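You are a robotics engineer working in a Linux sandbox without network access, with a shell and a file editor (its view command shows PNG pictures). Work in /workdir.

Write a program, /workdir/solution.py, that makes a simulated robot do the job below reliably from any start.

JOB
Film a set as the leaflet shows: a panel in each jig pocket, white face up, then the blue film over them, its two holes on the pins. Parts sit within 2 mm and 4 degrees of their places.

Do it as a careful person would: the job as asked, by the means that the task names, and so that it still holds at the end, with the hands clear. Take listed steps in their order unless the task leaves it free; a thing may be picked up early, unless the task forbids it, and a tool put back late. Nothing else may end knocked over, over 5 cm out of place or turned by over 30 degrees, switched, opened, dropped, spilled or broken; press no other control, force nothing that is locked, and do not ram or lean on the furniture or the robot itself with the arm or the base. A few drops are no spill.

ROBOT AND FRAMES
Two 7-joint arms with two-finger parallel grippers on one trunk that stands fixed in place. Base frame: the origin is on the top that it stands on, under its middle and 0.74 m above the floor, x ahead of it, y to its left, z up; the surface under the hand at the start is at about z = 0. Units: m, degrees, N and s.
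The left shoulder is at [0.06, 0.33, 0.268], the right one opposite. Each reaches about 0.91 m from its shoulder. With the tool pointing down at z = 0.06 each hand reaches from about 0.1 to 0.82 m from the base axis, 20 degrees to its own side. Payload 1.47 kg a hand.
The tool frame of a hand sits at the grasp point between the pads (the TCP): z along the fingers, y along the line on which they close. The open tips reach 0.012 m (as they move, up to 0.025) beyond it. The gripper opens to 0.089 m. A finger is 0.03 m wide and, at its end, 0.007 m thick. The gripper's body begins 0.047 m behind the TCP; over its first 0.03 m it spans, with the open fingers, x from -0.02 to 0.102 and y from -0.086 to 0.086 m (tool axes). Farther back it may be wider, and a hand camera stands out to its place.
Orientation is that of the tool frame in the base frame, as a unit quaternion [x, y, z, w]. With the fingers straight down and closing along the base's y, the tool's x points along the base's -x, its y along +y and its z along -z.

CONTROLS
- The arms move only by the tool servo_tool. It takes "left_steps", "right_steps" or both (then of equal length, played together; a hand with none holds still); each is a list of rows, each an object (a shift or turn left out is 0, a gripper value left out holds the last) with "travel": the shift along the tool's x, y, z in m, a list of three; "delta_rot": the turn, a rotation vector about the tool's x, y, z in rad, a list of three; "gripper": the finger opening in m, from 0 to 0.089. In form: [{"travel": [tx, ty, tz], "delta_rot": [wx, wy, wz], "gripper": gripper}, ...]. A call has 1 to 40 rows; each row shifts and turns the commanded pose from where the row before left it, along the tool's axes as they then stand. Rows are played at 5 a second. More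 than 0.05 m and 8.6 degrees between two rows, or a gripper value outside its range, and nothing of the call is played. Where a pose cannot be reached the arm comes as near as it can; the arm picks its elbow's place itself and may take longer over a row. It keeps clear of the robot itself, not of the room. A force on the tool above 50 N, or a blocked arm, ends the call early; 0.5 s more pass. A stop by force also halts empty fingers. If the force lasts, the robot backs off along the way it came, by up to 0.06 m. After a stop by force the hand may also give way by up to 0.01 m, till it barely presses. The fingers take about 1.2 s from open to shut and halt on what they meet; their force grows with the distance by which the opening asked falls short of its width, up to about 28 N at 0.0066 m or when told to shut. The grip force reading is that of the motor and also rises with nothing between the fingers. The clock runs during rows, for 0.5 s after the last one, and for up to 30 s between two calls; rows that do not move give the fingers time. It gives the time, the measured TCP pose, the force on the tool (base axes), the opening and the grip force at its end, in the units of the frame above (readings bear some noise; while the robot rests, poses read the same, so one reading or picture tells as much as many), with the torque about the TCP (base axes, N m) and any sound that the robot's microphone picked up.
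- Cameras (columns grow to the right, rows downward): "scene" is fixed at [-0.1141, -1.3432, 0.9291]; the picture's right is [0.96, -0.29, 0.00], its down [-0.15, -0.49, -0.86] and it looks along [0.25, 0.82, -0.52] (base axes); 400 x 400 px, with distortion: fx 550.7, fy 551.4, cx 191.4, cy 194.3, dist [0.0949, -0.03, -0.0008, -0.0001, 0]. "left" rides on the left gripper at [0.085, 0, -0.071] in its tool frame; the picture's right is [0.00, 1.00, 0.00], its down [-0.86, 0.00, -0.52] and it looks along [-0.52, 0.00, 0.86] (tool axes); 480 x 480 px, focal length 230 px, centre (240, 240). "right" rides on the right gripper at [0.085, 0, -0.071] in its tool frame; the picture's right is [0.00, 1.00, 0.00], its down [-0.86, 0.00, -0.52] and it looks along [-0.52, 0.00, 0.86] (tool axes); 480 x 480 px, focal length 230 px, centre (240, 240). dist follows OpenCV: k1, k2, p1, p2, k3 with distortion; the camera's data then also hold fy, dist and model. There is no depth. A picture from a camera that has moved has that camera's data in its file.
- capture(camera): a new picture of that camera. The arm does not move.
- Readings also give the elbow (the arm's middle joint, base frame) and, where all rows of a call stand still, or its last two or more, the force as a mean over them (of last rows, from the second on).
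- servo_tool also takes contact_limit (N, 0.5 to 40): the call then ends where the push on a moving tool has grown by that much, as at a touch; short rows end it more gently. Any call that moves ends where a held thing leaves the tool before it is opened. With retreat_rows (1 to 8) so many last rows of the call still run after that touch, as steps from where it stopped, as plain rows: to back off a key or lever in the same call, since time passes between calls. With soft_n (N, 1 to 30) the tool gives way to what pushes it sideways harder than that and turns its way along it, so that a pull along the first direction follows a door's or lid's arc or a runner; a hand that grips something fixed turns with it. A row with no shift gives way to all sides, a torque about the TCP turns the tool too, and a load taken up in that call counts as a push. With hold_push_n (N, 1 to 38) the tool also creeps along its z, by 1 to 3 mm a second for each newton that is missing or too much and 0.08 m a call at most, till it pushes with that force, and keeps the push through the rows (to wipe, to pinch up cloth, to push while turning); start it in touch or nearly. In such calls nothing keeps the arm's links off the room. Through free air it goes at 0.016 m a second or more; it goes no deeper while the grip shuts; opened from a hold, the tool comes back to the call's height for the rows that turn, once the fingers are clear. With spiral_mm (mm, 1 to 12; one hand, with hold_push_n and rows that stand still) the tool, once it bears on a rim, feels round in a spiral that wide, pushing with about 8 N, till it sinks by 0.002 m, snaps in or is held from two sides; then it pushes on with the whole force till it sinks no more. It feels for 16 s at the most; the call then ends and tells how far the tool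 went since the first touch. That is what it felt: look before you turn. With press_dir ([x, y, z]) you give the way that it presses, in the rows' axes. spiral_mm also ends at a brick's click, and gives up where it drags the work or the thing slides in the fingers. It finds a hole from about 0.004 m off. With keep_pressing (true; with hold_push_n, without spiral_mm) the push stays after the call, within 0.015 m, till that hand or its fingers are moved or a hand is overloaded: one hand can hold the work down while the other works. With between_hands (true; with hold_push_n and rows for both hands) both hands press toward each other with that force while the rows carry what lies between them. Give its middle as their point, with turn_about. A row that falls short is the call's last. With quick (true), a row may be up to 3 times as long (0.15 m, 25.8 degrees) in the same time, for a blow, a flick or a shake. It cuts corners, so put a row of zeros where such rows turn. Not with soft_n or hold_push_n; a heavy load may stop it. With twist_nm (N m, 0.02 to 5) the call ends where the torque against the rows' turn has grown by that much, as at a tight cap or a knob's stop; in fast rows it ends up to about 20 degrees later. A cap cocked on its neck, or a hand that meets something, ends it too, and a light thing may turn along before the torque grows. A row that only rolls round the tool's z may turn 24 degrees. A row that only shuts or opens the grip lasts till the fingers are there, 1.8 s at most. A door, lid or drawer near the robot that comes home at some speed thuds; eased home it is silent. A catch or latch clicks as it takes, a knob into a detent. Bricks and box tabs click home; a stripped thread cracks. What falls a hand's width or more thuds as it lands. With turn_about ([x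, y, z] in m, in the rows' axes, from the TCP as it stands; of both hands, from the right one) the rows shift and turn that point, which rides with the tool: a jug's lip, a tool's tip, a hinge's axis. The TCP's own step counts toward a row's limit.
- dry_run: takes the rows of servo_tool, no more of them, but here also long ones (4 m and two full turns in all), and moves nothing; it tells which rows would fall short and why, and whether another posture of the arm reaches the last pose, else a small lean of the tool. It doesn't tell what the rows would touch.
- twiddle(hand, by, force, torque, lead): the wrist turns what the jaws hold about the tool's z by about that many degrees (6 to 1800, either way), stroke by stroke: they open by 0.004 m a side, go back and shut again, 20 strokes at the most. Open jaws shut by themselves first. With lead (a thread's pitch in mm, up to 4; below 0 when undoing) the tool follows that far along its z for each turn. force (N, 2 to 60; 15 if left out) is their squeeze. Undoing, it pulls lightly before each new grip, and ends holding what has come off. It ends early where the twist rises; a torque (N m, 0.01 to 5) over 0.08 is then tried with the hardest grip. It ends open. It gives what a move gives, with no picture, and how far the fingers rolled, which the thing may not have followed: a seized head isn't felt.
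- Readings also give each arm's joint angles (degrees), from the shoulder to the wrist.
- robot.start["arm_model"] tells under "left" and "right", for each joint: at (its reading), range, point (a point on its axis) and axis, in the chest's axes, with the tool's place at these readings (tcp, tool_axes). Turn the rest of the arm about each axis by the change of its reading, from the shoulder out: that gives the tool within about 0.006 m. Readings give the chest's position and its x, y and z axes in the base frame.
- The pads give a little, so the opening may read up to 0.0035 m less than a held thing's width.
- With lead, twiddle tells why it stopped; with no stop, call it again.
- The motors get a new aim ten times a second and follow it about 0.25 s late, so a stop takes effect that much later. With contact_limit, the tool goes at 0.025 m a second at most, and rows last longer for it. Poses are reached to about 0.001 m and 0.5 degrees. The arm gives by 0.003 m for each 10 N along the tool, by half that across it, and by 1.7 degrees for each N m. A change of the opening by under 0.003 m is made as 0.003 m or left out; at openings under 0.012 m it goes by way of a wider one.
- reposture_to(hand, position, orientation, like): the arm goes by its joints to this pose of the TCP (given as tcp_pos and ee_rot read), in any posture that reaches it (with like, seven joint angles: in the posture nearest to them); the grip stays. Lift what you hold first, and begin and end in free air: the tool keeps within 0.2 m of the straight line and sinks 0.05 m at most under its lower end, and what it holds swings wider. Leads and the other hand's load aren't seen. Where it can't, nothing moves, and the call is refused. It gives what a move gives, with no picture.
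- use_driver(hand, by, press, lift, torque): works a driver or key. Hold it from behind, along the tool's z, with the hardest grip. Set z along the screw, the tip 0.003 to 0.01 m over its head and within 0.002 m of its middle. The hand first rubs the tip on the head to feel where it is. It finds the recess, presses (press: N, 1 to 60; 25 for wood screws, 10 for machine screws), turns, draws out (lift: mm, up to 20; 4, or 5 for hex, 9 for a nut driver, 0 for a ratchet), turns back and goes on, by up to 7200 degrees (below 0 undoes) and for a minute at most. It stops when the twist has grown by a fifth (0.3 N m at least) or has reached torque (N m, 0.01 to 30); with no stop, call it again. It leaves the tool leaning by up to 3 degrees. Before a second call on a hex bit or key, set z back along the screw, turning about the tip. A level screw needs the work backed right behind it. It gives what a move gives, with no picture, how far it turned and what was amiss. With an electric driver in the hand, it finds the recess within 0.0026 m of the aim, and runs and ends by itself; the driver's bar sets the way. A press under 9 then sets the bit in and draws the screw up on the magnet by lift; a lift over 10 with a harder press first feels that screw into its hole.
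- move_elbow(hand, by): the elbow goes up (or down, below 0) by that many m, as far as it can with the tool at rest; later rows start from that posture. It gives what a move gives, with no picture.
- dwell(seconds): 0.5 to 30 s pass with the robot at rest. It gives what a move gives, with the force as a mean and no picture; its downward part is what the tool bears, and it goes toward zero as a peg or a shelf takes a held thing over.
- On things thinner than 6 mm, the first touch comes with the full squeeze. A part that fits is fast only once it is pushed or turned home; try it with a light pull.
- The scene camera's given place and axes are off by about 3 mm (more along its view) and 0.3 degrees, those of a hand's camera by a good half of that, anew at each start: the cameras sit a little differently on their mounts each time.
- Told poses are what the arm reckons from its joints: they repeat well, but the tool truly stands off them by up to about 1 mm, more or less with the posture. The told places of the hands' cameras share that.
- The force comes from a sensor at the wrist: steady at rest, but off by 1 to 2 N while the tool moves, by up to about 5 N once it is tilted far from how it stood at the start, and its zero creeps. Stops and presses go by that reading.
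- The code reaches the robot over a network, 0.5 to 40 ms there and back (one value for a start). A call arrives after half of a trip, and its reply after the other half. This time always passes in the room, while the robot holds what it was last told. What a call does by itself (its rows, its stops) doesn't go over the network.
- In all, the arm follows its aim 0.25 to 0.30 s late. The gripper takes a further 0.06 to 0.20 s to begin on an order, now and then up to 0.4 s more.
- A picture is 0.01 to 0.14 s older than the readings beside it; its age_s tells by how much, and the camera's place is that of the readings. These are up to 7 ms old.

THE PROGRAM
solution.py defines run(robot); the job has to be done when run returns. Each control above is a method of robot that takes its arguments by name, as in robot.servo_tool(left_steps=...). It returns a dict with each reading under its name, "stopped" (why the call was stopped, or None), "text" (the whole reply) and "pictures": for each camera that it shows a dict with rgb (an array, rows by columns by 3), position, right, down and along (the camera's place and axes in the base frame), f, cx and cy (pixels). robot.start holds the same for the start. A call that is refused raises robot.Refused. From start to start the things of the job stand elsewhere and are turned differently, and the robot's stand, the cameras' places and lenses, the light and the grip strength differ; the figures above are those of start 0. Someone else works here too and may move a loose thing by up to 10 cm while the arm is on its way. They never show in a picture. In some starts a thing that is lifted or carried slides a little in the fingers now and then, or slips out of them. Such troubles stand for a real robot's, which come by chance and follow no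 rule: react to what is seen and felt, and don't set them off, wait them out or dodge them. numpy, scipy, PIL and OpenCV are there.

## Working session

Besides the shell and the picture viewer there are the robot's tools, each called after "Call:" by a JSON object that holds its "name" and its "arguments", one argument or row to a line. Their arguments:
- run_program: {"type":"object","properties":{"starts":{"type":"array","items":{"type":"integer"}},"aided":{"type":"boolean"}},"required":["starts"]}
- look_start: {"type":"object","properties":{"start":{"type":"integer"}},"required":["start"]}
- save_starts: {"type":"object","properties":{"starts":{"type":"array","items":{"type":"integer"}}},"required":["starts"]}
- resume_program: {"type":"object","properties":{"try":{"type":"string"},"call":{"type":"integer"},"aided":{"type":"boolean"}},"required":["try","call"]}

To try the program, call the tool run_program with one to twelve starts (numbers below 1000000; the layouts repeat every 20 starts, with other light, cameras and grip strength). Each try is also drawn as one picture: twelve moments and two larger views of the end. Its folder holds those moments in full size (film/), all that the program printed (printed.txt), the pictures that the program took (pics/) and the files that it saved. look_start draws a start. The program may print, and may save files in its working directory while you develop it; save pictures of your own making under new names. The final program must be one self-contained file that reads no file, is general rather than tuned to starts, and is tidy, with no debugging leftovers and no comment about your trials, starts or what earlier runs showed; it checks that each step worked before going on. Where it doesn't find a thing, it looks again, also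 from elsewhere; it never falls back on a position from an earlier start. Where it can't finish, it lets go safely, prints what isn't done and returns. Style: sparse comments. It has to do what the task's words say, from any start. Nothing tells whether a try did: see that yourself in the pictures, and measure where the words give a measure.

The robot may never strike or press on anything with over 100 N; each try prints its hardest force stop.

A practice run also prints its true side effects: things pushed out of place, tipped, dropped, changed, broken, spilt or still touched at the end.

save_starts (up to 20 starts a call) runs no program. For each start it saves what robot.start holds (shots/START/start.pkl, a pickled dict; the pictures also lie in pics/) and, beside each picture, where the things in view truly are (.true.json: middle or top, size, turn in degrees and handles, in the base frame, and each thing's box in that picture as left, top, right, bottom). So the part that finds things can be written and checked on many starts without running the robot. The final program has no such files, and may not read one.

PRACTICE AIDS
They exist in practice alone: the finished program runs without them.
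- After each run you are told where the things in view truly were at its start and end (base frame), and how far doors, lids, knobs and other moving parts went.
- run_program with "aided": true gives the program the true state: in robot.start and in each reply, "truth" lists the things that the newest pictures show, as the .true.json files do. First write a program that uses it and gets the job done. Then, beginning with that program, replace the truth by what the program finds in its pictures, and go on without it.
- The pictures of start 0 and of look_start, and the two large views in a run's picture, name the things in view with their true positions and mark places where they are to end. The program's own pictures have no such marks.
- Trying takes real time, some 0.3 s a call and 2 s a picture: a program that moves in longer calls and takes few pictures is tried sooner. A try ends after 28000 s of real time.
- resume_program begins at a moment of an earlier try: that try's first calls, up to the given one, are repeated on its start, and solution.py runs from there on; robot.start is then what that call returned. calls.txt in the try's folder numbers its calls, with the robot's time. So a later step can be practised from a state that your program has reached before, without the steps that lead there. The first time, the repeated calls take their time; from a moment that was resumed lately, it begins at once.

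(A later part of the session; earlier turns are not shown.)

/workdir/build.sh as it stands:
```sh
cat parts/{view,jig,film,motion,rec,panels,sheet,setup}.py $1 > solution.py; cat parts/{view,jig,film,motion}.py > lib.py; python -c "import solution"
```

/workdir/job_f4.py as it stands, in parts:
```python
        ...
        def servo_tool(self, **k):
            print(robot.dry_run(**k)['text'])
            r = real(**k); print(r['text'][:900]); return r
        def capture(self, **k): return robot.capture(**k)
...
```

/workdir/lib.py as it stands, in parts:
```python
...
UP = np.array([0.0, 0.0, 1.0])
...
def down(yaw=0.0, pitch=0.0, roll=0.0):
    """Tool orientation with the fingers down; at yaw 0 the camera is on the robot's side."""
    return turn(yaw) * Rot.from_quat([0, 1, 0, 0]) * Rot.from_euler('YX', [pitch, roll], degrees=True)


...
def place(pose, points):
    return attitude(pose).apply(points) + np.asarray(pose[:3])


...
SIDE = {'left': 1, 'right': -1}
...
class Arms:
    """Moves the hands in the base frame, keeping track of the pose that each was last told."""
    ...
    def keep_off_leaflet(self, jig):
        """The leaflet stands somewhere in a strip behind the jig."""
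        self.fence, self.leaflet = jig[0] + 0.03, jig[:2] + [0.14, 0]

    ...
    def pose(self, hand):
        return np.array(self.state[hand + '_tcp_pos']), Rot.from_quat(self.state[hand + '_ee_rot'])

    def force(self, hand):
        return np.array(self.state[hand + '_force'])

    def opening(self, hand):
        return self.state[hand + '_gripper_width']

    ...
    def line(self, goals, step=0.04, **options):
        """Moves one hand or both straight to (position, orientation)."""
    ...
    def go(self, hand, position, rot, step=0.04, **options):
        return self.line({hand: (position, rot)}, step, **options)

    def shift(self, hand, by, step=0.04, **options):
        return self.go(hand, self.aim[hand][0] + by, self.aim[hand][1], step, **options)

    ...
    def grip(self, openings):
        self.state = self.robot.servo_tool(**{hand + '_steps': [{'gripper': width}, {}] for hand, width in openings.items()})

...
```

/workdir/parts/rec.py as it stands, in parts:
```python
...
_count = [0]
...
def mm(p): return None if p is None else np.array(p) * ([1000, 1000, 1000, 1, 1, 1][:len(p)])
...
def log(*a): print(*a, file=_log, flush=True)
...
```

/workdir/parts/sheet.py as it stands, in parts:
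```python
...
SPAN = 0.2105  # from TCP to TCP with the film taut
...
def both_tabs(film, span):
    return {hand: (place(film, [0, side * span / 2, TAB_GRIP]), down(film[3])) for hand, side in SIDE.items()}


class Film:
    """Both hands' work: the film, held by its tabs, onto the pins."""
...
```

Call:
{"name": "run_program", "arguments": {
  "starts": [1,2,3,5,7,9]
}}

```text
start 1: the program ran to its end; ended at 530 s after 305 calls; force stops 0; side effects: none; picture: runs/027_start1/film.png
truly, at the start (base frame, m): framed light panel middle [0.424, 0.295, 0.014], turned -95.0 degrees; framed light panel middle [0.417, 0.199, 0.014], turned -90.0 degrees; framed light panel middle [0.349, 0.302, 0.014], turned -92.0 degrees; framed light panel middle [0.351, 0.198, 0.014], turned -93.0 degrees; framed light panel middle [0.285, 0.297, 0.014], turned -86.0 degrees; framed light panel middle [0.282, 0.197, 0.014], turned -90.0 degrees; blue tabbed film middle [0.216, -0.538, 0.013], turned 99.0 degrees; filming leaflet middle [0.592, -0.114, 0.133], turned -97.0 degrees
truly, at the end (base frame, m): framed light panel middle [0.294, -0.067, 0.014], turned -90.0 degrees; framed light panel middle [0.392, 0.071, 0.024], turned 101.0 degrees; framed light panel middle [0.294, 0.026, 0.014], turned -90.0 degrees; blue tabbed film middle [0.404, -0.009, 0.016], turned 101.0 degrees
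  [short] left [405.93  27.18  63.11] 36.1 0.4 stopped in row 5 (left hand): the held thing left the tool; the commanded pose is now the  [-12.5, 11.3, 45.4, 142.4, 24.8, 21.0, -80.8]
  LOST
  [short] left [350.16  82.83 109.  ] 1.4 0.1 stopped in row 9 (right hand): the held thing left the tool; the commanded pose is now the [-6.1, -8.4, 46.9, 145.0, 9.4, 41.2, -146.5]
  [short] right [ 350.37 -122.67  109.  ] 0.7 0.1 stopped in row 9 (right hand): the held thing left the tool; the commanded pose is now the [32.1, -10.4, 3.5, 149.9, 1.0, 40.6, -145.3]
Not done: the film could not be laid out beside the jig

start 2: the program ran to its end; ended at 142 s after 84 calls; force stops 0; side effects: none; picture: runs/027_start2/film.png
truly, at the start (base frame, m): framed light panel middle [0.419, 0.251, 0.014], turned -90.0 degrees; framed light panel middle [0.417, 0.155, 0.014], turned -80.0 degrees; framed light panel middle [0.349, 0.253, 0.014], turned -92.0 degrees; framed light panel middle [0.346, 0.157, 0.014], turned -94.0 degrees; framed light panel middle [0.283, 0.252, 0.014], turned -88.0 degrees; framed light panel middle [0.286, 0.154, 0.014], turned -91.0 degrees; blue tabbed film middle [0.618, -0.46, 0.013], turned -6.0 degrees; filming leaflet middle [0.625, -0.052, 0.133], turned -89.0 degrees
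truly, at the end (base frame, m): framed light panel middle [0.419, 0.251, 0.014], turned -90.0 degrees; framed light panel middle [0.417, 0.155, 0.014], turned -80.0 degrees; framed light panel middle [0.349, 0.253, 0.014], turned -92.0 degrees; framed light panel middle [0.346, 0.157, 0.014], turned -94.0 degrees; framed light panel middle [0.283, 0.252, 0.014], turned -88.0 degrees; framed light panel middle [0.286, 0.154, 0.014], turned -91.0 degrees; blue tabbed film middle [0.634, -0.463, 0.046], turned -6.0 degrees
  [short] right [ 533.3 -452.7  121.8] 4.1 0.7  [-30.1, 12.2, 16.1, 121.5, -4.6, 47.5, 84.4]
  [short] right [ 637.88 -523.19  329.42] 1.9 2.6  [-26.8, 52.4, 14.0, 21.7, 2.0, 114.9, -121.2]
  [short] right [ 546.17 -450.96  329.56] 108.8 171.8 (row 3: joint 4 at its end (1 is at the shoulder); short by 0.004 m and 6.0 degrees) [-20.8, 63.6, 46.8, -3.4, -33.3, 124.3, -108.4]
  [short] right [ 546.17 -450.96  113.31] 238.5 168.3 (row 1: joint 4 at its end (1 is at the shoulder); short by 0.006 m and 4.0 degrees) [-20.5, 64.1, 46.5, -3.7, -33.4, 124.6, -112.0]
Not done: the film could not be laid out beside the jig

start 3: the program ran to its end; ended at 365 s after 271 calls; force stops 0; side effects: none; picture: runs/027_start3/film.png
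truly, at the start (base frame, m): framed light panel middle [0.419, 0.151, 0.014], turned -90.0 degrees; framed light panel middle [0.419, 0.049, 0.014], turned -90.0 degrees; framed light panel middle [0.344, 0.147, 0.014], turned -91.0 degrees; framed light panel middle [0.35, 0.046, 0.014], turned -91.0 degrees; framed light panel middle [0.283, 0.152, 0.014], turned -88.0 degrees; framed light panel middle [0.278, 0.057, 0.014], turned -95.0 degrees; blue tabbed film middle [0.153, -0.578, 0.013], turned 125.0 degrees; filming leaflet middle [0.61, -0.172, 0.133], turned -91.0 degrees
truly, at the end (base frame, m): blue tabbed film middle [0.351, -0.17, 0.028], turned -90.0 degrees
  [short] left [ 293.89 -216.61   63.41] 170.9 0.4 stopped in row 6 (left hand): the held thing left the tool; the commanded pose is now the  [60.3, 18.3, -10.7, 128.3, 41.8, 24.1, -76.3]
  LOST
  [short] right [349.61 184.73  61.  ] 6.9 1.5  [34.0, 39.5, 31.9, 96.5, -25.9, 52.9, -103.5]
  [short] right [352.8 178.9 100.2] 4.4 1.4  [33.4, 36.1, 33.8, 94.3, -23.8, 58.0, -104.6]
Done: six panels are seated and the film lies on both pins.

start 5: the program ran to its end; ended at 376 s after 286 calls; force stops 0; side effects: none; picture: runs/027_start5/film.png
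truly, at the start (base frame, m): framed light panel middle [0.408, 0.147, 0.014], turned -89.0 degrees; framed light panel middle [0.409, 0.052, 0.014], turned -92.0 degrees; framed light panel middle [0.349, 0.153, 0.014], turned -92.0 degrees; framed light panel middle [0.35, 0.046, 0.014], turned -91.0 degrees; framed light panel middle [0.283, 0.152, 0.014], turned -88.0 degrees; framed light panel middle [0.284, 0.055, 0.014], turned -86.0 degrees; blue tabbed film middle [0.171, -0.493, 0.017], turned -10.0 degrees; filming leaflet middle [0.582, -0.263, 0.133], turned -92.0 degrees
truly, at the end (base frame, m): blue tabbed film middle [0.35, -0.17, 0.028], turned -90.0 degrees
  [short] left [345.6  -64.7   67.27] 4.4 0.7  [26.1, 19.4, 28.9, 123.7, -14.3, 39.5, -115.7]
  [short] left [345.6  -64.7   67.27] 4.2 0.7  [26.1, 19.5, 28.9, 123.7, -14.3, 39.5, -115.7]
  [short] left [345.6  -64.7   67.27] 4.2 0.7  [26.1, 19.4, 28.9, 123.7, -14.3, 39.5, -115.7]
Done: six panels are seated and the film lies on both pins.

start 7: the program ran to its end; ended at 364 s after 273 calls; force stops 0; side effects: none; picture: runs/027_start7/film.png
truly, at the start (base frame, m): framed light panel middle [0.423, 0.449, 0.014], turned -89.0 degrees; framed light panel middle [0.414, 0.356, 0.014], turned -87.0 degrees; framed light panel middle [0.349, 0.452, 0.014], turned -92.0 degrees; framed light panel middle [0.35, 0.346, 0.014], turned -91.0 degrees; framed light panel middle [0.283, 0.452, 0.014], turned -88.0 degrees; framed light panel middle [0.279, 0.351, 0.014], turned -93.0 degrees; blue tabbed film middle [0.595, -0.35, 0.013], turned 155.0 degrees; filming leaflet middle [0.616, 0.171, 0.133], turned -92.0 degrees
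truly, at the end (base frame, m): blue tabbed film middle [0.35, 0.13, 0.028], turned -90.0 degrees
Done: six panels are seated and the film lies on both pins.

start 9: the program ran to its end; ended at 368 s after 268 calls; force stops 0; side effects: none; picture: runs/027_start9/film.png
truly, at the start (base frame, m): framed light panel middle [0.359, 0.245, 0.014], turned -92.0 degrees; framed light panel middle [0.367, 0.149, 0.014], turned -90.0 degrees; framed light panel middle [0.299, 0.252, 0.014], turned -92.0 degrees; framed light panel middle [0.296, 0.153, 0.014], turned -87.0 degrees; framed light panel middle [0.228, 0.252, 0.014], turned -92.0 degrees; framed light panel middle [0.232, 0.147, 0.014], turned -90.0 degrees; blue tabbed film middle [0.554, -0.449, 0.013], turned -154.0 degrees; filming leaflet middle [0.575, -0.023, 0.133], turned -92.0 degrees
truly, at the end (base frame, m): blue tabbed film middle [0.301, -0.07, 0.028], turned -90.0 degrees
  [short] left [220. 530. 330.] 4.0 0.3  [-104.1, 99.2, 155.1, 125.2, -47.7, 145.7, -52.0]
Done: six panels are seated and the film lies on both pins.
```

```bash
cd /workdir && grep -v "view\|held \[\|  down\|  touch\|^panel" runs/027_start1/log.txt | cut -c1-200 | sed -n '1,200p' | tail -75
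```

```text
film 0.77 [ 220. -536.    5.   10.] [ 218.44 -536.48    2.59 -171.14]
  strain 1045.000071462742 False
  plans [(0.8, 1, 0, [352.0, -260.0, 10.0, -12.0])]
  end right [ 234.78 -641.21    2.59 -171.14] [ 233.63 -642.73   -0.02 -171.15]
  end right [ 233.63 -642.73   -0.02 -171.15] [ 233.34 -642.6    -0.15 -171.14]
  laid 0.0008 [-0.1  0.  -0.2] [ -5.44 -19.88  45.1 ]
film 0.92 [ 348. -276.    5.  -10.] [ 348.79 -276.87    9.14  -11.81]
  strain 0.3540400785378785 False
cal [350.38 -18.9   -0.72  -0.02]
cal [349.41 -19.87  -0.62   0.07]
mount [ 0.01  1.12 -0.37] [350.38 -19.87]
pin [350.05 -20.02  -0.52   0.11]
cal [349.57 -19.39  -1.27   0.06]
cal [350.8  -19.22  -1.52   0.06]
mount [-0.69 -0.12 -1.49] [350.27 -19.92]
pin [350.34 -19.96   0.01  -0.06]
seated [False, False, False, False, False, False] [array([425., 296.,  15.,  -5.]), array([417., 199.,  15.,   0.]), array([352., 198.,  15.,  -2.]), array([349., 303.,  15.,  -2.]), array([285., 298.
choose [417. 199.  15.   0.] Grip(hand='left', yaw=90, pitch=20, width=0.038, cost=0) [0.2, 0.7, 2.2, 3.2, 9.7, 6.2, 7.6, 20.6, 6.3]
  [short] left [405.93  27.18  63.11] 36.1 0.4 stopped in row 5 (left hand): the held thing left the tool; the commanded pose is now the  [-12.5, 11.3, 45.4, 142.4, 24.8, 21.0, -80.8]
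  LOST
seated [False, False, False, False, False, False] [array([425., 296.,  15.,  -5.]), array([414., 145.,  15.,  -2.]), array([352., 198.,  15.,  -2.]), array([349., 303.,  15.,  -2.]), array([284., 298.
choose [414. 145.  15.  -2.] Grip(hand='left', yaw=90, pitch=20, width=0.038, cost=0) [0.2, 0.7, 2.2, 3.2, 4.8, 6.1, 6.3, 11.5, 6.3]
  placed (array([ 0.37, -0.11,  0.04]), array([ 0.01, -0.06, -0.03])) True
choose [352. 198.  15.  -2.] Grip(hand='left', yaw=90, pitch=20, width=0.038, cost=0) [0.1, 0.6, 2.5, 3.1, 5.9, 6.0, 16.0, 10.3, 6.0]
  placed (array([-0.25,  0.48, -0.39]), array([-0.04, -0.22,  0.29])) True
choose [282. 197.  15.   0.] Grip(hand='left', yaw=-90, pitch=20, width=0.038, cost=0.5) [1.7, 0.5, 2.0, 3.0, 4.1, 6.0, 24.0, 6.6, 6.0]
  placed (array([-0.06, -0.38,  0.17]), array([-0.17,  0.07,  0.29])) True
choose [349. 303.  15.  -2.] Grip(hand='left', yaw=90, pitch=20, width=0.038, cost=0) [0.0, 0.5, 2.0, 3.0, 24.1, 6.2, 32.5, 29.1, 6.1]
  placed (array([0.15, 0.09, 0.46]), array([-0.01, -0.07, -0.08])) True
choose [284. 298.  15.   4.] Grip(hand='left', yaw=-90, pitch=20, width=0.038, cost=0.5) [1.9, 0.5, 2.0, 3.0, 16.4, 6.0, 52.1, 21.1, 6.0]
  placed (array([ 0.3 , -0.19,  0.01]), array([ 0.09, -0.07, -0.69])) True
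choose [425. 296.  15.  -5.] Grip(hand='left', yaw=90, pitch=20, width=0.038, cost=0) [0.3, 0.8, 2.3, 3.4, 33.4, 6.8, 12.2, 41.1, 7.6]
  placed (array([ 0.48, -1.02,  0.28]), array([-0.13,  0.92,  0.22])) True
seated [np.True_, np.True_, np.True_, np.True_, np.True_, np.True_] []
film 0.92 [ 348.79 -276.87    5.    -10.  ] [ 349.33 -277.71   10.29  -11.88]
  strain 0.3605279828912928 False
  end left [ 371.15 -173.98   10.29  -11.88] [ 370.36 -173.24    8.41  -12.12]
  end left [ 370.36 -173.24    8.41  -12.12] [ 370.33 -173.35    8.4   -12.09]
  end right [ 327.52 -381.44   10.29  -11.88] [ 327.22 -381.42    7.01  -11.76]
  end right [ 327.22 -381.42    7.01  -11.76] [ 327.17 -381.38    7.31  -11.83]
  lift [ 349. -277.   57.  -12.] [(0.0008, array([0.1, 0.9, 0. ])), (0.0008, array([ 0.8,  0.1, -0.1]))]
  lift [ 349. -277.   80.  -12.] [(0.0012, array([-0.5,  0.9, -0.3])), (0.0012, array([ 1.1, -0.1, -0.2]))]
  lift [ 349. -277.  260.  -12.] [(0.0008, array([-0.8,  0.8, -0.2])), (0.0012, array([ 1.4, -0.1, -0.2]))]
  lift [350. -20. 260.   0.] [(0.0012, array([0.8, 0.6, 0. ])), (0.0008, array([-0.3,  0. ,  0. ]))]
  [short] left [350.16  82.83 109.  ] 1.4 0.1 stopped in row 9 (right hand): the held thing left the tool; the commanded pose is now the [-6.1, -8.4, 46.9, 145.0, 9.4, 41.2, -146.5]
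  [short] right [ 350.37 -122.67  109.  ] 0.7 0.1 stopped in row 9 (right hand): the held thing left the tool; the commanded pose is now the [32.1, -10.4, 3.5, 149.9, 1.0, 40.6, -145.3]
  lift [350. -20.  80.   0.] [(0.0008, array([0.5, 0.9, 0.4])), (0.0, array([0.3, 0.2, 0.1]))]
  [short] left [332.55 333.01  61.  ] 161.2 0.4 stopped in row 8 (left hand): the held thing left the tool; the commanded pose is now the  [-8.9, -33.1, 24.5, 151.0, 15.2, 60.6, -163.2]
  laid 0.0 [0.2 0.6 0.2] [-0.93  0.26 33.2 ]
film 0.79 [398.27  14.08   5.    10.  ] [397.95  13.81  15.97  10.11]
  strain 0.16740825987746943 True
  plans [(0.8, 1, 0, [350.0, -260.0, 10.0, -12.0])]
  end right [379.35 118.17  15.97  10.11] [378.22 120.58  26.28  11.06]
  end right [378.22 120.58  26.28  11.06] [378.19 120.47  26.08  11.06]
film 0.84 [401.95   1.81   5.    10.  ] [403.11   6.01  25.91  11.42]
  strain 0.28601896922638964 True
  plans [(0.8, 1, 0, [350.0, -260.0, 10.0, -12.0])]
  end right [382.12 109.92  25.91  11.42] [380.81 109.29  25.9   11.65]
  end right [380.81 109.29  25.9   11.65] [380.85 109.28  25.83  11.59]
film 0.83 [403.11  -9.99   5.    10.  ] [406.03  -5.07  26.55  11.39]
  strain 0.3393516010841504 True
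  plans [(0.8, 1, 0, [350.0, -260.0, 10.0, -12.0])]
  end right [385.1   98.85  26.55  11.39] [383.41  98.59  26.16  11.54]
  end right [383.41  98.59  26.16  11.54] [383.46  98.6   26.1   11.53]
film 0.81 [406.03 -17.07   5.    10.  ] [406.15  -9.89  26.01  11.29]
  strain 0.3385171061275716 True
  plans [(0.8, 1, 0, [350.0, -260.0, 10.0, -12.0])]
  end right [385.39  94.05  26.01  11.29] [383.8   94.59  25.55  11.4 ]
  end right [383.8   94.59  25.55  11.4 ] [383.92  94.6   25.63  11.42]
film 0.83 [406.15 -13.89   5.    10.  ] [405.55  -8.23  25.43  11.18]
  strain 0.32305421660188793 True
  plans [(0.8, 1, 0, [350.0, -260.0, 10.0, -12.0])]
  end right [384.99  95.76  25.43  11.18] [383.77  95.67  26.05  11.25]
  end right [383.77  95.67  26.05  11.25] [383.81  95.68  25.82  11.28]
end [array([219., 530., 330.]), array([ 221., -530.,  329.])]
```

View /workdir/runs/027_start1/film.png

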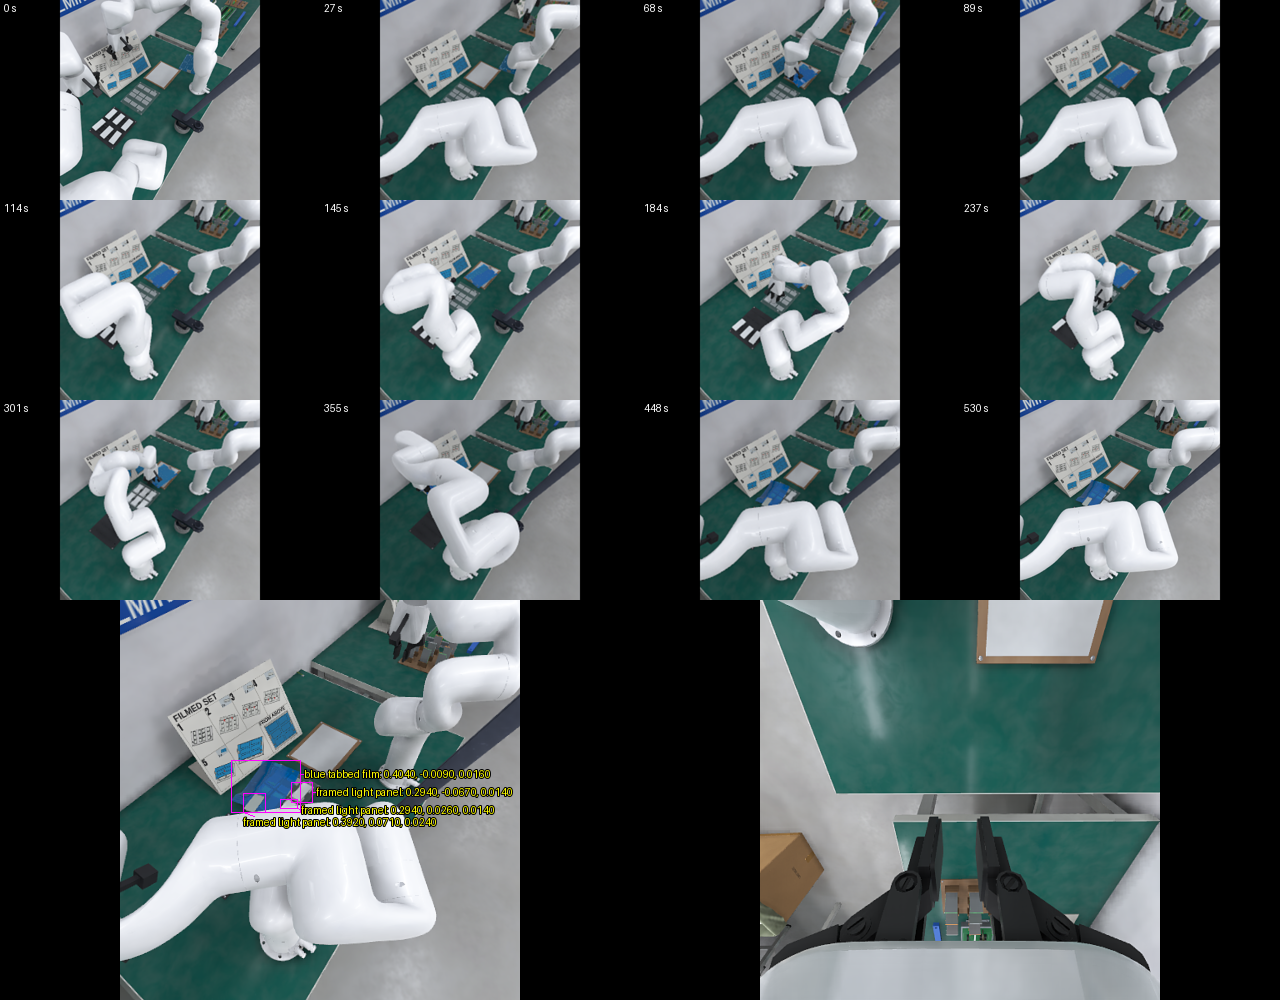

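```bash
cd /workdir && cat job_g1.py job_g3.py; for r in 022_start4 022_start18 022_start19; do echo == $r; grep "lift\|left the tool\|laid\|check" runs/$r/log.txt | cut -c1-150; done; echo; grep -v view runs/025*/log.txt | cut -c1-200 | head -20
```

```text
def tabs_at(jig, h, span, roll, pitch=0):
    out = {}
    for hand, side in SIDE.items():
        lean = attitude(jig) * Rot.from_euler('YX', [pitch, -side * roll], degrees=True)
        out[hand] = (place(jig, [0, side * span / 2, h]) + lean.apply(UP * TAB_GRIP), lean * down())
    return out


def run(robot):
    arms = Arms(robot)
    arms.mount, jig, pins = pickle.load(open('/workdir/runs/022_start18/state.pkl', 'rb'))
    h = 0.10
    for roll, slack in ((0, 0.005), (0, 0.001), (0, 0.012), (15, 0.004), (15, 0.002), (30, 0.006), (30, 0.003), (0, 0.004), (-15, 0.004), (-15, 0.002), (-25, 0.004), (-25, 0.015), (0, 0.004)):
        arms.line(tabs_at(jig, h, SPAN - slack, roll), 0.004)
        arms.state = robot.dwell(seconds=1.5)
        res = []
        for hand, side in SIDE.items():
            view = arms.look(hand)
            ring = max((fit_ring(view, place(jig, HOLE * [1, side, 1] + [0.003, 0, h - d])) for d in (0.004, 0.018)), key=lambda r: r is not None)
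            res.append(None if ring is None else (mm(ring[:3] - place(jig, HOLE * [1, side, 1] + [0, 0, h])).round(1), round(float(ring[3]), 2)))
        log(roll, slack, res, 'pull', (arms.force('right') - arms.force('left')) / 2)


def truth(robot, hand):
    r = robot.capture(camera=hand)
    import cv2 as c
    _count[0] += 1
    c.imwrite(f'p{_count[0]:02d}.png', r['pictures'][hand]['rgb'][:, :, ::-1])
    t = r.get('truth')
    t = t['things'] if isinstance(t, dict) and 'things' in t else t
    log('   ', [(x['name'][:4], (np.array(x['centre']) * 1000).round().astype(int).tolist()) for x in t if 'leaf' not in x['name']])


def run(robot):
    arms = Arms(robot)
    arms.mount, jig, pins = pickle.load(open('/workdir/runs/022_start18/state.pkl', 'rb'))
    arms.keep_off_leaflet(jig)
    film = Film(arms, jig)
    arms.line(both_tabs(jig + [0, 0, 0.06, 0], SPAN - 0.003))
    film.let_go('right')
    arms.go('right', np.array([0.30, -0.33, 0.2]), down(-60, 15))
    truth(robot, 'right')
    arms.state = robot.dwell(seconds=3)
    arms.go('left', np.array([0.35, -0.04, 0.06]), down(0), 0.005)
    for k in range(14):
        ok = arms.shift('left', np.array([0, 0.015, 0]), 0.005, contact_limit=30)
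        log(k, ok, mm(arms.pose('left')[0]).round(), arms.force('left'), arms.opening('left'))
        if k % 4 == 1: truth(robot, 'right')
        if not ok: break
    arms.rise('left', 0.31)
    truth(robot, 'right')
== 022_start4
  laid 0.0012 [ 0.4 -1.3  0.3] [ -0.23 -22.69  45.5 ]
  [short] left [353.78 -67.45  85.53] 11.6 0.2 stopped in row 9 (left hand): the held thing left the tool; the commanded pose is now the  [21.4, 20.1,
  [short] right [ 355.06 -253.95   85.53] 10.6 0.4 stopped in row 9 (left hand): the held thing left the tool; the commanded pose is now the  [14.9, -
  lift [(0.0, array([-0.1,  0.2,  0. ])), (0.0012, array([ 1.1, -0.5,  0. ]))]
  laid 0.0008 [ 0.7  1.7 -0.6] [ 0.39 21.11 49.7 ]
  lift [(0.0008, array([-0.4,  0.1, -0.3])), (0.0008, array([ 0.2, -0.6,  0.2]))]
  lift [(0.0008, array([ 0.1,  0. , -0.4])), (0.0008, array([ 0.4, -0.6,  0.2]))]
  lift [(0.0012, array([-0.8,  0.1, -0.1])), (0.0008, array([ 0.8, -0.6,  0.2]))]
  check [None, array([ 0.52, -0.57, -0.  ])]
  check [None]
  check [None]
  lift [(0.0016, array([-2.5, 15.9,  1.2])), (0.0043, array([  2.7, -16.2,  -0.9]))]
  lift [(0.0016, array([-3.6, 14.7, -0.2])), (0.0012, array([  3.4, -14.9,   0.5]))]
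  lift [(0.0016, array([-2.9, 14.4, -0.6])), (0.0012, array([  3.4, -14.7,   0.7]))]
  check [None, None]
  check [None, None]
  check [None, None]
  lift [(0.0012, array([ 1.4, 10.3,  1.6])), (0.0086, array([ -1.2, -10.8,  -1.7]))]
  lift [(0.0012, array([1.1, 4.9, 0. ])), (0.0012, array([-1. , -5.6,  0. ]))]
  lift [(0.0012, array([1.4, 5.1, 0. ])), (0.0012, array([-1.3, -5.2,  0.3]))]
  check [array([ 0.06,  0.67, -0.  ]), array([ 0.37,  0.96, -0.  ])]
== 022_start18
  [short] right [350.54 165.15 310.  ] 639.9 162.0 stopped in row 20 (right hand): the held thing left the tool; the commanded pose is now th [-54.3, 
  laid 0.0 [ 0.  -0.1 -0.2] [  -4.66 -470.25  299.  ]
  laid 0.0008 [-0.2 -2.  -0.2] [  0.17 -11.65  41.5 ]
  lift [(0.0012, array([-0.5,  0.2,  0.4])), (0.0008, array([ 0.6, -0.2, -0.2]))]
  lift [(0.0012, array([-0.4, -0.3,  0.4])), (0.0012, array([ 0.9, -0.1, -0.1]))]
  lift [(0.0008, array([0.7, 0.3, 0.2])), (0.0008, array([-0.1, -0.1, -0.3]))]
  check [None, None]
  check [None, None]
  check [None, None]
  lift [(0.0016, array([-0.5, 21.2, -0.7])), (0.0012, array([  1.2, -21.7,   1. ]))]
  lift [(0.0012, array([ 0.3, 19.8,  1.3])), (0.0012, array([  0.7, -19.5,  -1.3]))]
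  lift [(0.0012, array([ 0.7, 17.8,  1.4])), (0.0012, array([  0.4, -18.4,  -0.6]))]
  check [None, None]
  check [None, None]
  check [None, None]
  lift [(0.008, array([-0.2, 10.8, -0.8])), (0.0008, array([  0.4, -11. ,   1.3]))]
  lift [(0.0008, array([0.4, 4.5, 0.3])), (0.0008, array([-0.1, -5. , -0.1]))]
  lift [(0.0008, array([0.1, 5.3, 0.7])), (0.0008, array([ 0.1, -5.2,  0.1]))]
  check [array([ 0.67, -0.65,  0.  ]), array([ 0.57, -0.94,  0.  ])]
== 022_start19
  laid 0.0008 [-0.2 -0.3  0.6] [ 0.41 -0.06 32.4 ]
  lift [(0.0013, array([-1.7,  0.7,  1. ])), (0.0013, array([ 1.1, -0.4,  0.3]))]
  lift [(0.0013, array([-1. ,  0.2,  0.7])), (0.0008, array([ 0.8, -0.1,  0.3]))]
  [short] left [250.53  32.39 109.  ] 101.8 5.2 stopped in row 10 (right hand): the held thing left the tool; the commanded pose is now th [-64.2, 72.
  [short] right [ 250.53 -173.11  109.  ] 102.6 4.9 stopped in row 10 (right hand): the held thing left the tool; the commanded pose is now th [-3.2, 
  lift [(0.0008, array([0.4, 0.8, 0.7])), (0.0, array([-0.6, -0.1,  0.5]))]
  laid 0.0013 [-0.1 -1.8  1.4] [ -3.07 -14.63  46.5 ]
  lift [(0.0013, array([2.5, 0.3, 1.1])), (0.0013, array([-2.7,  0. ,  0.6]))]
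  lift [(0.0013, array([2.5, 0.2, 0.8])), (0.0013, array([-2.6,  0.1,  0.3]))]
  lift [(0.0013, array([3.3, 0.8, 0.8])), (0.0013, array([-3.5, -0.3,  0.5]))]
  check [array([-0.13,  0.68, -0.  ]), array([ 0.68,  0.49, -0.  ])]

    [('fram', [294, -216, 14]), ('fram', [406, -123, 14]), ('fram', [350, -216, 14]), ('fram', [406, -216, 14]), ('fram', [294, -123, 14]), ('fram', [350, -123, 14]), ('blue', [353, -169, 49])]
0 True [351. -25.  61.] [ 0.4 -0.4  0.5] 0.0008
1 True [350. -10.  61.] [ 0.4 -0.3  0.6] 0.0008
    [('fram', [294, -216, 14]), ('fram', [406, -123, 14]), ('fram', [349, -170, 16]), ('fram', [406, -216, 14]), ('fram', [294, -123, 14]), ('fram', [350, -123, 14]), ('blue', [352, -115, 30])]
  [short] left [350.51   5.3   60.55] 8.7 1.7  [-93.2, -12.6, 142.5, 135.4, 14.9, 34.0, -142.6]
2 True [350.  -3.  64.] [  0.  -11.1  -0.7] 0.0024
3 True [351.  19.  61.] [ 0.3 -0.1  0.6] 0.0008
  [short] left [350.76  34.75  60.67] 8.7 1.8  [-92.6, -8.7, 139.4, 140.1, 12.0, 32.3, -143.3]
4 True [350.  27.  64.] [ -0.1 -13.5  -0.3] 0.0027
  [short] left [350.76  49.75  60.67] 11.1 2.3  [-92.5, -6.3, 137.6, 142.3, 10.1, 31.6, -143.5]
5 True [352.  40.  67.] [  0.2 -14.5   4.1] 0.008
    [('fram', [294, -216, 14]), ('fram', [406, -123, 14]), ('fram', [350, -119, 18]), ('fram', [406, -217, 14]), ('fram', [294, -123, 14]), ('fram', [350, -123, 14]), ('blue', [353, -63, 34])]
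6 True [352.  56.  68.] [ -0.3 -11.6   7.2] 0.0128
  [short] left [351.9  70.5  66.7] 10.1 2.3  [-92.3, -3.0, 133.6, 146.4, 3.6, 31.6, -141.9]
7 True [351.  79.  61.] [0.8 0.  0.7] 0.0008
8 True [351.  94.  61.] [ 0.5 -0.4  0.4] 0.0008
9 True [351. 108.  62.] [ 0.6 -1.7  0.1] 0.0008
    [('fram', [294, -216, 14]), ('fram', [406, -124, 14]), ('fram', [351, -53, 33]), ('fram', [406, -217, 14]), ('fram', [294, -123, 14]), ('fram', [350, -123, 14]), ('blue', [353, 3, 34])]
10 True [351. 123.  61.] [ 0.5 -0.1  0.4] 0.0008
  [short] left [350.86 138.27  61.14] 6.2 1.3  [-99.7, 6.5, 132.1, 153.5, -8.1, 30.1, -140.8]
```

```bash
cd /workdir && grep -c "" runs/027_start1/calls.txt; awk '$2>296 && $2<375' runs/027_start1/calls.txt | tr '\n' ';'; grep "view" runs/027_start1/log.txt | awk '{print $2,$3}' | sed -n '48,66p' | tr '\n' ';'; echo; grep -v "view" runs/027_start2/log.txt | cut -c1-190 | head -40
```

```text
305
187 300.7 s servo_tool;188 301.7 s servo_tool;189 304.1 s servo_tool;190 307.0 s servo_tool;191 308.8 s servo_tool;192 308.8 s capture;193 309.8 s servo_tool;194 309.8 s capture;195 310.6 s servo_tool;196 315.1 s servo_tool;197 315.9 s servo_tool;198 317.7 s servo_tool;199 321.3 s servo_tool;200 323.1 s servo_tool;201 325.7 s servo_tool;202 329.7 s servo_tool;203 332.2 s servo_tool;204 334.8 s servo_tool;205 336.2 s servo_tool;206 340.2 s servo_tool;207 341.4 s move_elbow;208 351.0 s servo_tool;209 351.8 s servo_tool;210 354.6 s servo_tool;211 356.0 s servo_tool;212 357.8 s servo_tool;213 366.6 s servo_tool;214 371.8 s servo_tool;215 373.2 s servo_tool;216 374.6 s servo_tool;v047_right_reach_tab t=392;v048_right_reach_tab t=393;v049_left_locate t=416;v050_right_reach_tab t=430;v051_right_reach_tab t=431;v052_left_locate t=454;v053_right_reach_tab t=467;v054_right_reach_tab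 t=468;v055_right_locate t=482;v056_right_reach_tab t=487;v057_right_reach_tab t=488;v058_right_locate t=502;v059_right_reach_tab t=509;v060_right_reach_tab t=510;
jig 0.7789198 [352. -72.   0.   0.]
film 0.86 [ 616. -456.    5.   86.] [ 618.56 -458.27    0.57   84.11]
  strain 267.82170688858025 False
  plans [(2.0, 1, 0, [352.0, -312.0, 10.0, -24.0])]
  end right [ 513.12 -447.4     0.57   84.11] [ 511.89 -450.79    1.06   84.14]
  end right [ 511.89 -450.79    1.06   84.14] [ 511.96 -450.63    1.08   84.07]
  touch [ 0.04 -0.37 23.52] [-0.4 -0.1 -0.2]
  [short] right [ 533.3 -452.7  121.8] 4.1 0.7  [-30.1, 12.2, 16.1, 121.5, -4.6, 47.5, 84.4]
film 0.85 [ 618.56 -458.27    5.     86.  ] [ 617.87 -458.05    0.28   84.19]
  strain 267.93394361823283 False
  plans [(2.0, 1, 0, [352.0, -312.0, 10.0, -24.0])]
  end right [ 512.42 -447.32    0.28   84.19] None
  end right [ 512.42 -447.32    0.28   84.19] None
  end right [ 512.42 -447.32    0.28   84.19] None
  end right [ 512.42 -447.32    0.28   84.19] None
  [short] right [ 637.88 -523.19  329.42] 1.9 2.6  [-26.8, 52.4, 14.0, 21.7, 2.0, 114.9, -121.2]
film 0.74 [ 621.87 -458.05    5.     86.  ] [ 616.95 -457.54    3.45   84.07]
  strain 266.47124485739164 False
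  plans [(2.0, 1, 0, [352.0, -312.0, 10.0, -24.0])]
  end right [ 511.51 -446.58    3.45   84.07] None
  end right [ 511.51 -446.58    3.45   84.07] None
  end right [ 511.51 -446.58    3.45   84.07] None
  end right [ 511.51 -446.58    3.45   84.07] None
film 0.74 [ 636.95 -461.54    5.     86.  ] [ 651.64 -461.54    3.31   84.27]
  strain 285.5022758334191 False
  plans [(1.9, 1, 0, [352.0, -312.0, 10.0, -24.0])]
  [short] right [ 546.17 -450.96  329.56] 108.8 171.8 (row 3: joint 4 at its end (1 is at the shoulder); short by 0.004 m and 6.0 degrees) [-20.8, 63.6, 46.8, -3.4, -33.3, 124.3, -108.4]
  [short] right [ 546.17 -450.96  113.31] 238.5 168.3 (row 1: joint 4 at its end (1 is at the shoulder); short by 0.006 m and 4.0 degrees) [-20.5, 64.1, 46.5, -3.7, -33.4, 124.6, -112.0]
  end right [ 546.17 -450.96    3.31   84.27] [ 546.85 -450.99   17.86   87.35]
  [short] right [ 546.85 -450.99   92.86] 252.8 167.9 (row 1: joint 4 at its end (1 is at the shoulder); short by 0.007 m and 4.0 degrees) [-20.4, 64.3, 46.3, -3.6, -33.5, 124.9, -115.5]
  end right [ 546.85 -450.99   17.86   87.35] [ 546.41 -451.84   18.71   88.95]
  [short] right [ 546.41 -451.84   78.71] 261.3 165.8 (row 1: joint 4 at its end (1 is at the shoulder); short by 0.007 m and 4.0 degrees) [-20.5, 64.7, 46.4, -3.4, -33.2, 125.1, -118.9]
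  [short] right [ 630.6 -514.9  362.9] 9.5 0.6 (row 3: the arm is stretched; short by 0.01 m and 0.0 degrees) [-34.6, 51.7, 50.1, 24.8, -26.1, 116.3, -112.6]
  [short] right [ 672.09 -526.54  329.42] 48.1 4.0 (row 1: the arm is stretched; short by 0.024 m and 2.0 degrees) [-35.7, 51.2, 50.8, 26.9, -25.9, 115.2, -112.2]
film 0.73 [ 619.64 -457.54    5.     86.  ] [ 617.03 -457.34    3.43   83.82]
  strain 264.8658067080222 False
  plans [(2.0, 1, 0, [352.0, -312.0, 10.0, -24.0])]
  end right [ 511.65 -445.94    3.43   83.82] None
  end right [ 511.65 -445.94    3.43   83.82] None
  end right [ 511.65 -445.94    3.43   83.82] None
```

```bash
cd /workdir && cat > job_x.py <<'E'


def truth(robot, hand, show=True):
    r = robot.capture(camera=hand)
    _count[0] += 1
    cv2.imwrite(f'p{_count[0]:02d}.png', r['pictures'][hand]['rgb'][:, :, ::-1])
    t = r.get('truth')
    t = t['things'] if isinstance(t, dict) and 'things' in t else t
    log('   p%02d' % _count[0], [(x['name'][:1], *(np.array(x['centre']) * 1000).round().astype(int).tolist()) for x in t if 'leaf' not in x['name']])


def begin(robot):
    arms = Arms(robot)
    arms.mount, jig, pins = pickle.load(open('/workdir/runs/022_start18/state.pkl', 'rb'))
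    arms.keep_off_leaflet(jig)
    return arms, jig, pins, Film(arms, jig)
E
cat job_x.py - > job_h2.py <<'E'


def run(robot):
    arms, jig, pins, film = begin(robot)
    arms.line(both_tabs(jig + [0, 0, 0.10, 0], SPAN - 0.005))
    up = {'travel': [0, 0, -0.045]}
    arms.state = robot.servo_tool(right_steps=[{'gripper': 0.02}] + [{}] * 9, left_steps=[{}] * 5 + [up] * 5)
    log(arms.state['stopped'], arms.state['clock'])
    arms.aim = {h: arms.pose(h) for h in SIDE}
    arms.go('right', np.array([0.30, -0.36, 0.22]), down(-60, 15))
    truth(robot, 'right')
    truth(robot, 'scene')
E
bash build.sh job_h2.py
```

```text
(no output)
```

Call:
{"name": "resume_program", "arguments": {
  "try": "022_start18",
  "call": 304,
  "aided": true
}}

```text
start 18: the program ran to its end; ended at 461 s after 5 calls; force stops 0; side effects: fs film is still touched; fs film does not stay where it was left; picture: runs/028_start18/film.png
truly, at the start (base frame, m): framed light panel middle [0.414, 0.145, 0.014], turned -87.0 degrees; framed light panel middle [0.429, 0.047, 0.014], turned -92.0 degrees; framed light panel middle [0.349, 0.153, 0.014], turned -92.0 degrees; framed light panel middle [0.35, 0.046, 0.014], turned -91.0 degrees; framed light panel middle [0.293, 0.153, 0.014], turned -90.0 degrees; framed light panel middle [0.289, 0.047, 0.014], turned -88.0 degrees; blue tabbed film middle [0.145, -0.473, 0.016], turned 2.0 degrees; filming leaflet middle [0.581, -0.099, 0.133], turned -88.0 degrees
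truly, at the end (base frame, m): framed light panel middle [0.294, -0.216, 0.014], turned -90.0 degrees; framed light panel middle [0.406, -0.123, 0.014], turned -90.0 degrees; framed light panel middle [0.351, -0.102, 0.175], turned 81.0 degrees; framed light panel middle [0.406, -0.216, 0.014], turned -90.0 degrees; framed light panel middle [0.294, -0.123, 0.014], turned -90.0 degrees; framed light panel middle [0.35, -0.123, 0.014], turned -90.0 degrees; blue tabbed film middle [0.351, -0.096, 0.246], turned 86.0 degrees; filming leaflet middle [0.581, -0.099, 0.133], turned -88.0 degrees
```

```bash
cd /workdir && cut -c1-250 runs/028*/log.txt; python -c "
import cv2,glob,numpy as np
ims=[cv2.resize(cv2.imread(f),(600,600)) for f in sorted(glob.glob('runs/028*/p0*.png'))]
cv2.imwrite('v/a.png',np.hstack(ims))"
```

```text
None 458.9
   p01 [('f', 294, -216, 14), ('f', 406, -123, 14), ('f', 351, -95, 176), ('f', 406, -216, 14), ('f', 294, -123, 14), ('f', 350, -123, 14), ('b', 351, -91, 246)]
   p02 [('f', 294, -216, 14), ('f', 406, -123, 14), ('f', 351, -99, 176), ('f', 406, -216, 14), ('f', 294, -123, 14), ('f', 350, -123, 14), ('b', 351, -94, 246)]
```

View /workdir/v/a.png

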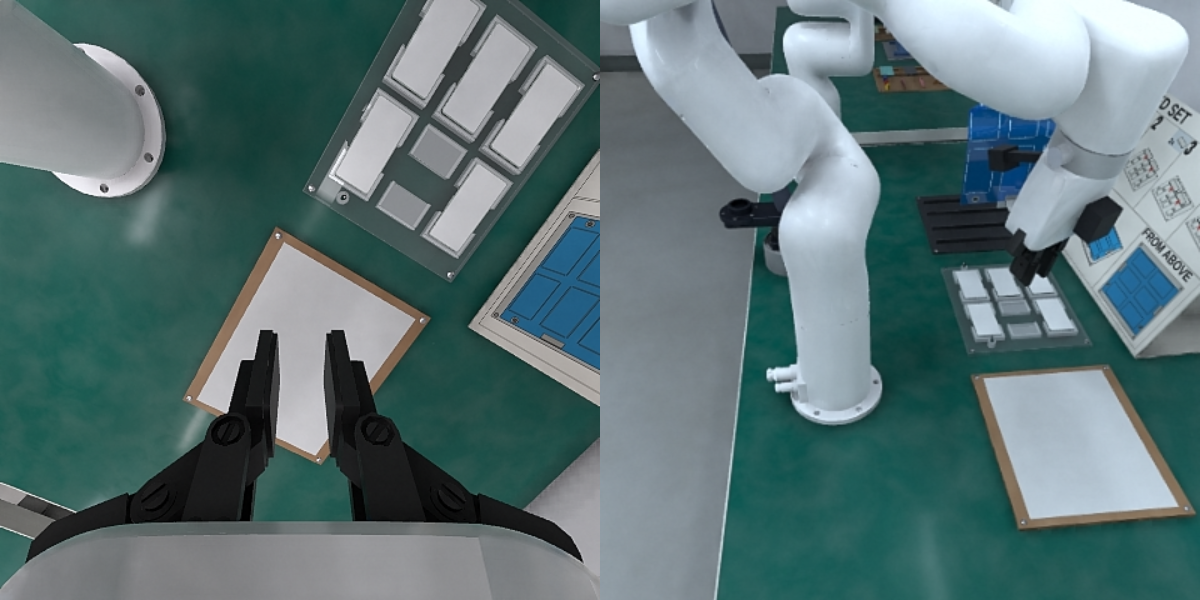

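```bash
cd /workdir && cat job_x.py - > job_h3.py <<'E'


def run(robot):
    arms, jig, pins, film = begin(robot)
    arms.line(both_tabs(jig + [0, 0, 0.12, 0], SPAN - 0.005))
    arms.grip({'right': 0.02})
    arms.go('right', np.array([0.35, -0.30, 0.13]), down(0, 0, 0))
    truth(robot, 'right')
    arms.go('right', np.array([0.32, -0.30, 0.09]), down(0, 0, -25))
    truth(robot, 'right')
    truth(robot, 'scene')
E
bash build.sh job_h3.py; cat > pm.py <<'E'
import cv2,glob,numpy as np,sys
fs=sorted(glob.glob(f'runs/{int(sys.argv[1]):03d}*/p[0-9]*.png'))
if len(sys.argv)>2: fs=[fs[int(k)-1] for k in sys.argv[2:]]
n=min(len(fs),3); s=1440//max(n,2)
ims=[cv2.resize(cv2.imread(f),(s,s),interpolation=cv2.INTER_CUBIC) for f in fs]
ims+=[ims[0]*0]*(-len(ims)%n)
cv2.imwrite('v/a.png',np.vstack([np.hstack(ims[i:i+n]) for i in range(0,len(ims),n)]))
E
```

```text
(no output)
```

Call:
{"name": "resume_program", "arguments": {
  "try": "022_start18",
  "call": 304,
  "aided": true
}}

```text
start 18: the program ran to its end; ended at 460 s after 7 calls; force stops 0; side effects: fs film is still touched; picture: runs/029_start18/film.png
truly, at the start (base frame, m): framed light panel middle [0.414, 0.145, 0.014], turned -87.0 degrees; framed light panel middle [0.429, 0.047, 0.014], turned -92.0 degrees; framed light panel middle [0.349, 0.153, 0.014], turned -92.0 degrees; framed light panel middle [0.35, 0.046, 0.014], turned -91.0 degrees; framed light panel middle [0.293, 0.153, 0.014], turned -90.0 degrees; framed light panel middle [0.289, 0.047, 0.014], turned -88.0 degrees; blue tabbed film middle [0.145, -0.473, 0.016], turned 2.0 degrees; filming leaflet middle [0.581, -0.099, 0.133], turned -88.0 degrees
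truly, at the end (base frame, m): framed light panel middle [0.294, -0.216, 0.014], turned -90.0 degrees; framed light panel middle [0.35, -0.217, 0.014], turned -90.0 degrees; framed light panel middle [0.406, -0.216, 0.014], turned -90.0 degrees; framed light panel middle [0.294, -0.123, 0.014], turned -90.0 degrees; blue tabbed film middle [0.352, -0.141, 0.078], turned -90.0 degrees; filming leaflet middle [0.581, -0.099, 0.133], turned -88.0 degrees
```

```bash
cd /workdir && cut -c1-250 runs/029*/log.txt; python pm.py 29
```

```text
   p01 [('f', 294, -216, 14), ('f', 406, -123, 14), ('f', 350, -217, 14), ('f', 406, -216, 14), ('f', 294, -123, 14), ('f', 350, -123, 14), ('b', 352, -141, 78)]
   p02 [('f', 294, -216, 14), ('f', 406, -123, 14), ('f', 350, -217, 14), ('f', 406, -216, 14), ('f', 294, -123, 14), ('f', 350, -123, 14), ('b', 352, -141, 78)]
   p03 [('f', 294, -216, 14), ('f', 350, -217, 14), ('f', 406, -216, 14), ('f', 294, -123, 14), ('b', 352, -141, 78)]
```

View /workdir/v/a.png

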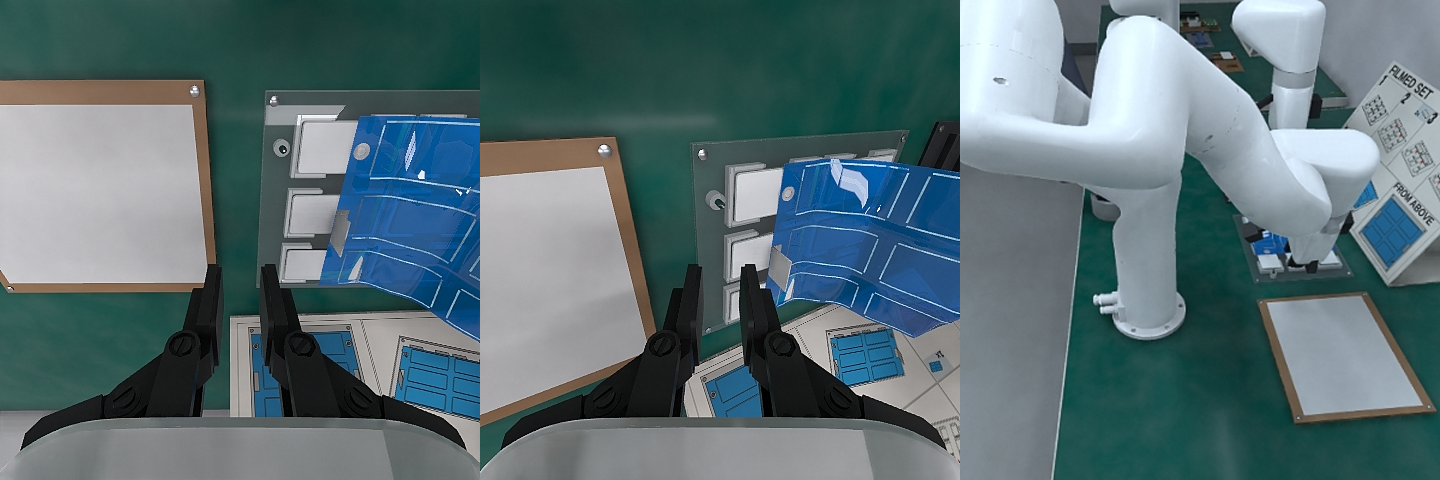

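```bash
cd /workdir && cat job_x.py - > job_h3.py <<'E'


def run(robot):
    arms, jig, pins, film = begin(robot)
    arms.line(both_tabs(jig + [0, 0, 0.12, 0], SPAN - 0.005))
    arms.grip({'right': 0.02})
    arms.go('right', np.array([0.35, -0.30, 0.13]), down(0, 0, 0))
    arms.grip({'right': 0.0})
    rot = Rot.from_euler('x', 20, degrees=True) * down(0)
    tip = place(jig, [0, -0.066, 0.015])
    arms.go('right', tip - rot.apply([0, 0, 0.025]) + UP * 0.02, rot)
    truth(robot, 'right')
    arms.go('right', tip - rot.apply([0, 0, 0.025]) - UP * 0.012, rot, 0.001, contact_limit=25)
    log('press', mm(arms.pose('right')[0] + rot.apply([0, 0, 0.025])), arms.force('right'))
    for k in range(16):
        ok = arms.shift('left', np.array([0, -0.003, 0.006]), 0.002, contact_limit=30)
        log(k, ok, mm(arms.pose('left')[0]).round(), arms.force('left'), arms.opening('left'), arms.force('right'))
        if k % 4 == 3: truth(robot, 'right')
        if not ok: break
    truth(robot, 'scene')
E
bash build.sh job_h3.py
```

```text
(no output)
```

Call:
{"name": "resume_program", "arguments": {
  "try": "022_start18",
  "call": 304,
  "aided": true
}}

```text
start 18: the program ran to its end; ended at 490 s after 28 calls; force stops 0; side effects: fs panel3 is still touched; fs film is still touched; picture: runs/030_start18/film.png
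truly, at the start (base frame, m): framed light panel middle [0.414, 0.145, 0.014], turned -87.0 degrees; framed light panel middle [0.429, 0.047, 0.014], turned -92.0 degrees; framed light panel middle [0.349, 0.153, 0.014], turned -92.0 degrees; framed light panel middle [0.35, 0.046, 0.014], turned -91.0 degrees; framed light panel middle [0.293, 0.153, 0.014], turned -90.0 degrees; framed light panel middle [0.289, 0.047, 0.014], turned -88.0 degrees; blue tabbed film middle [0.145, -0.473, 0.016], turned 2.0 degrees; filming leaflet middle [0.581, -0.099, 0.133], turned -88.0 degrees
truly, at the end (base frame, m): framed light panel middle [0.294, -0.216, 0.014], turned -90.0 degrees; framed light panel middle [0.406, -0.123, 0.014], turned -90.0 degrees; framed light panel middle [0.351, -0.216, 0.014], turned -90.0 degrees; framed light panel middle [0.406, -0.216, 0.014], turned -90.0 degrees; framed light panel middle [0.294, -0.123, 0.014], turned -90.0 degrees; framed light panel middle [0.35, -0.123, 0.014], turned -90.0 degrees; blue tabbed film middle [0.352, -0.155, 0.145], turned -91.0 degrees; filming leaflet middle [0.581, -0.099, 0.133], turned -88.0 degrees
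```

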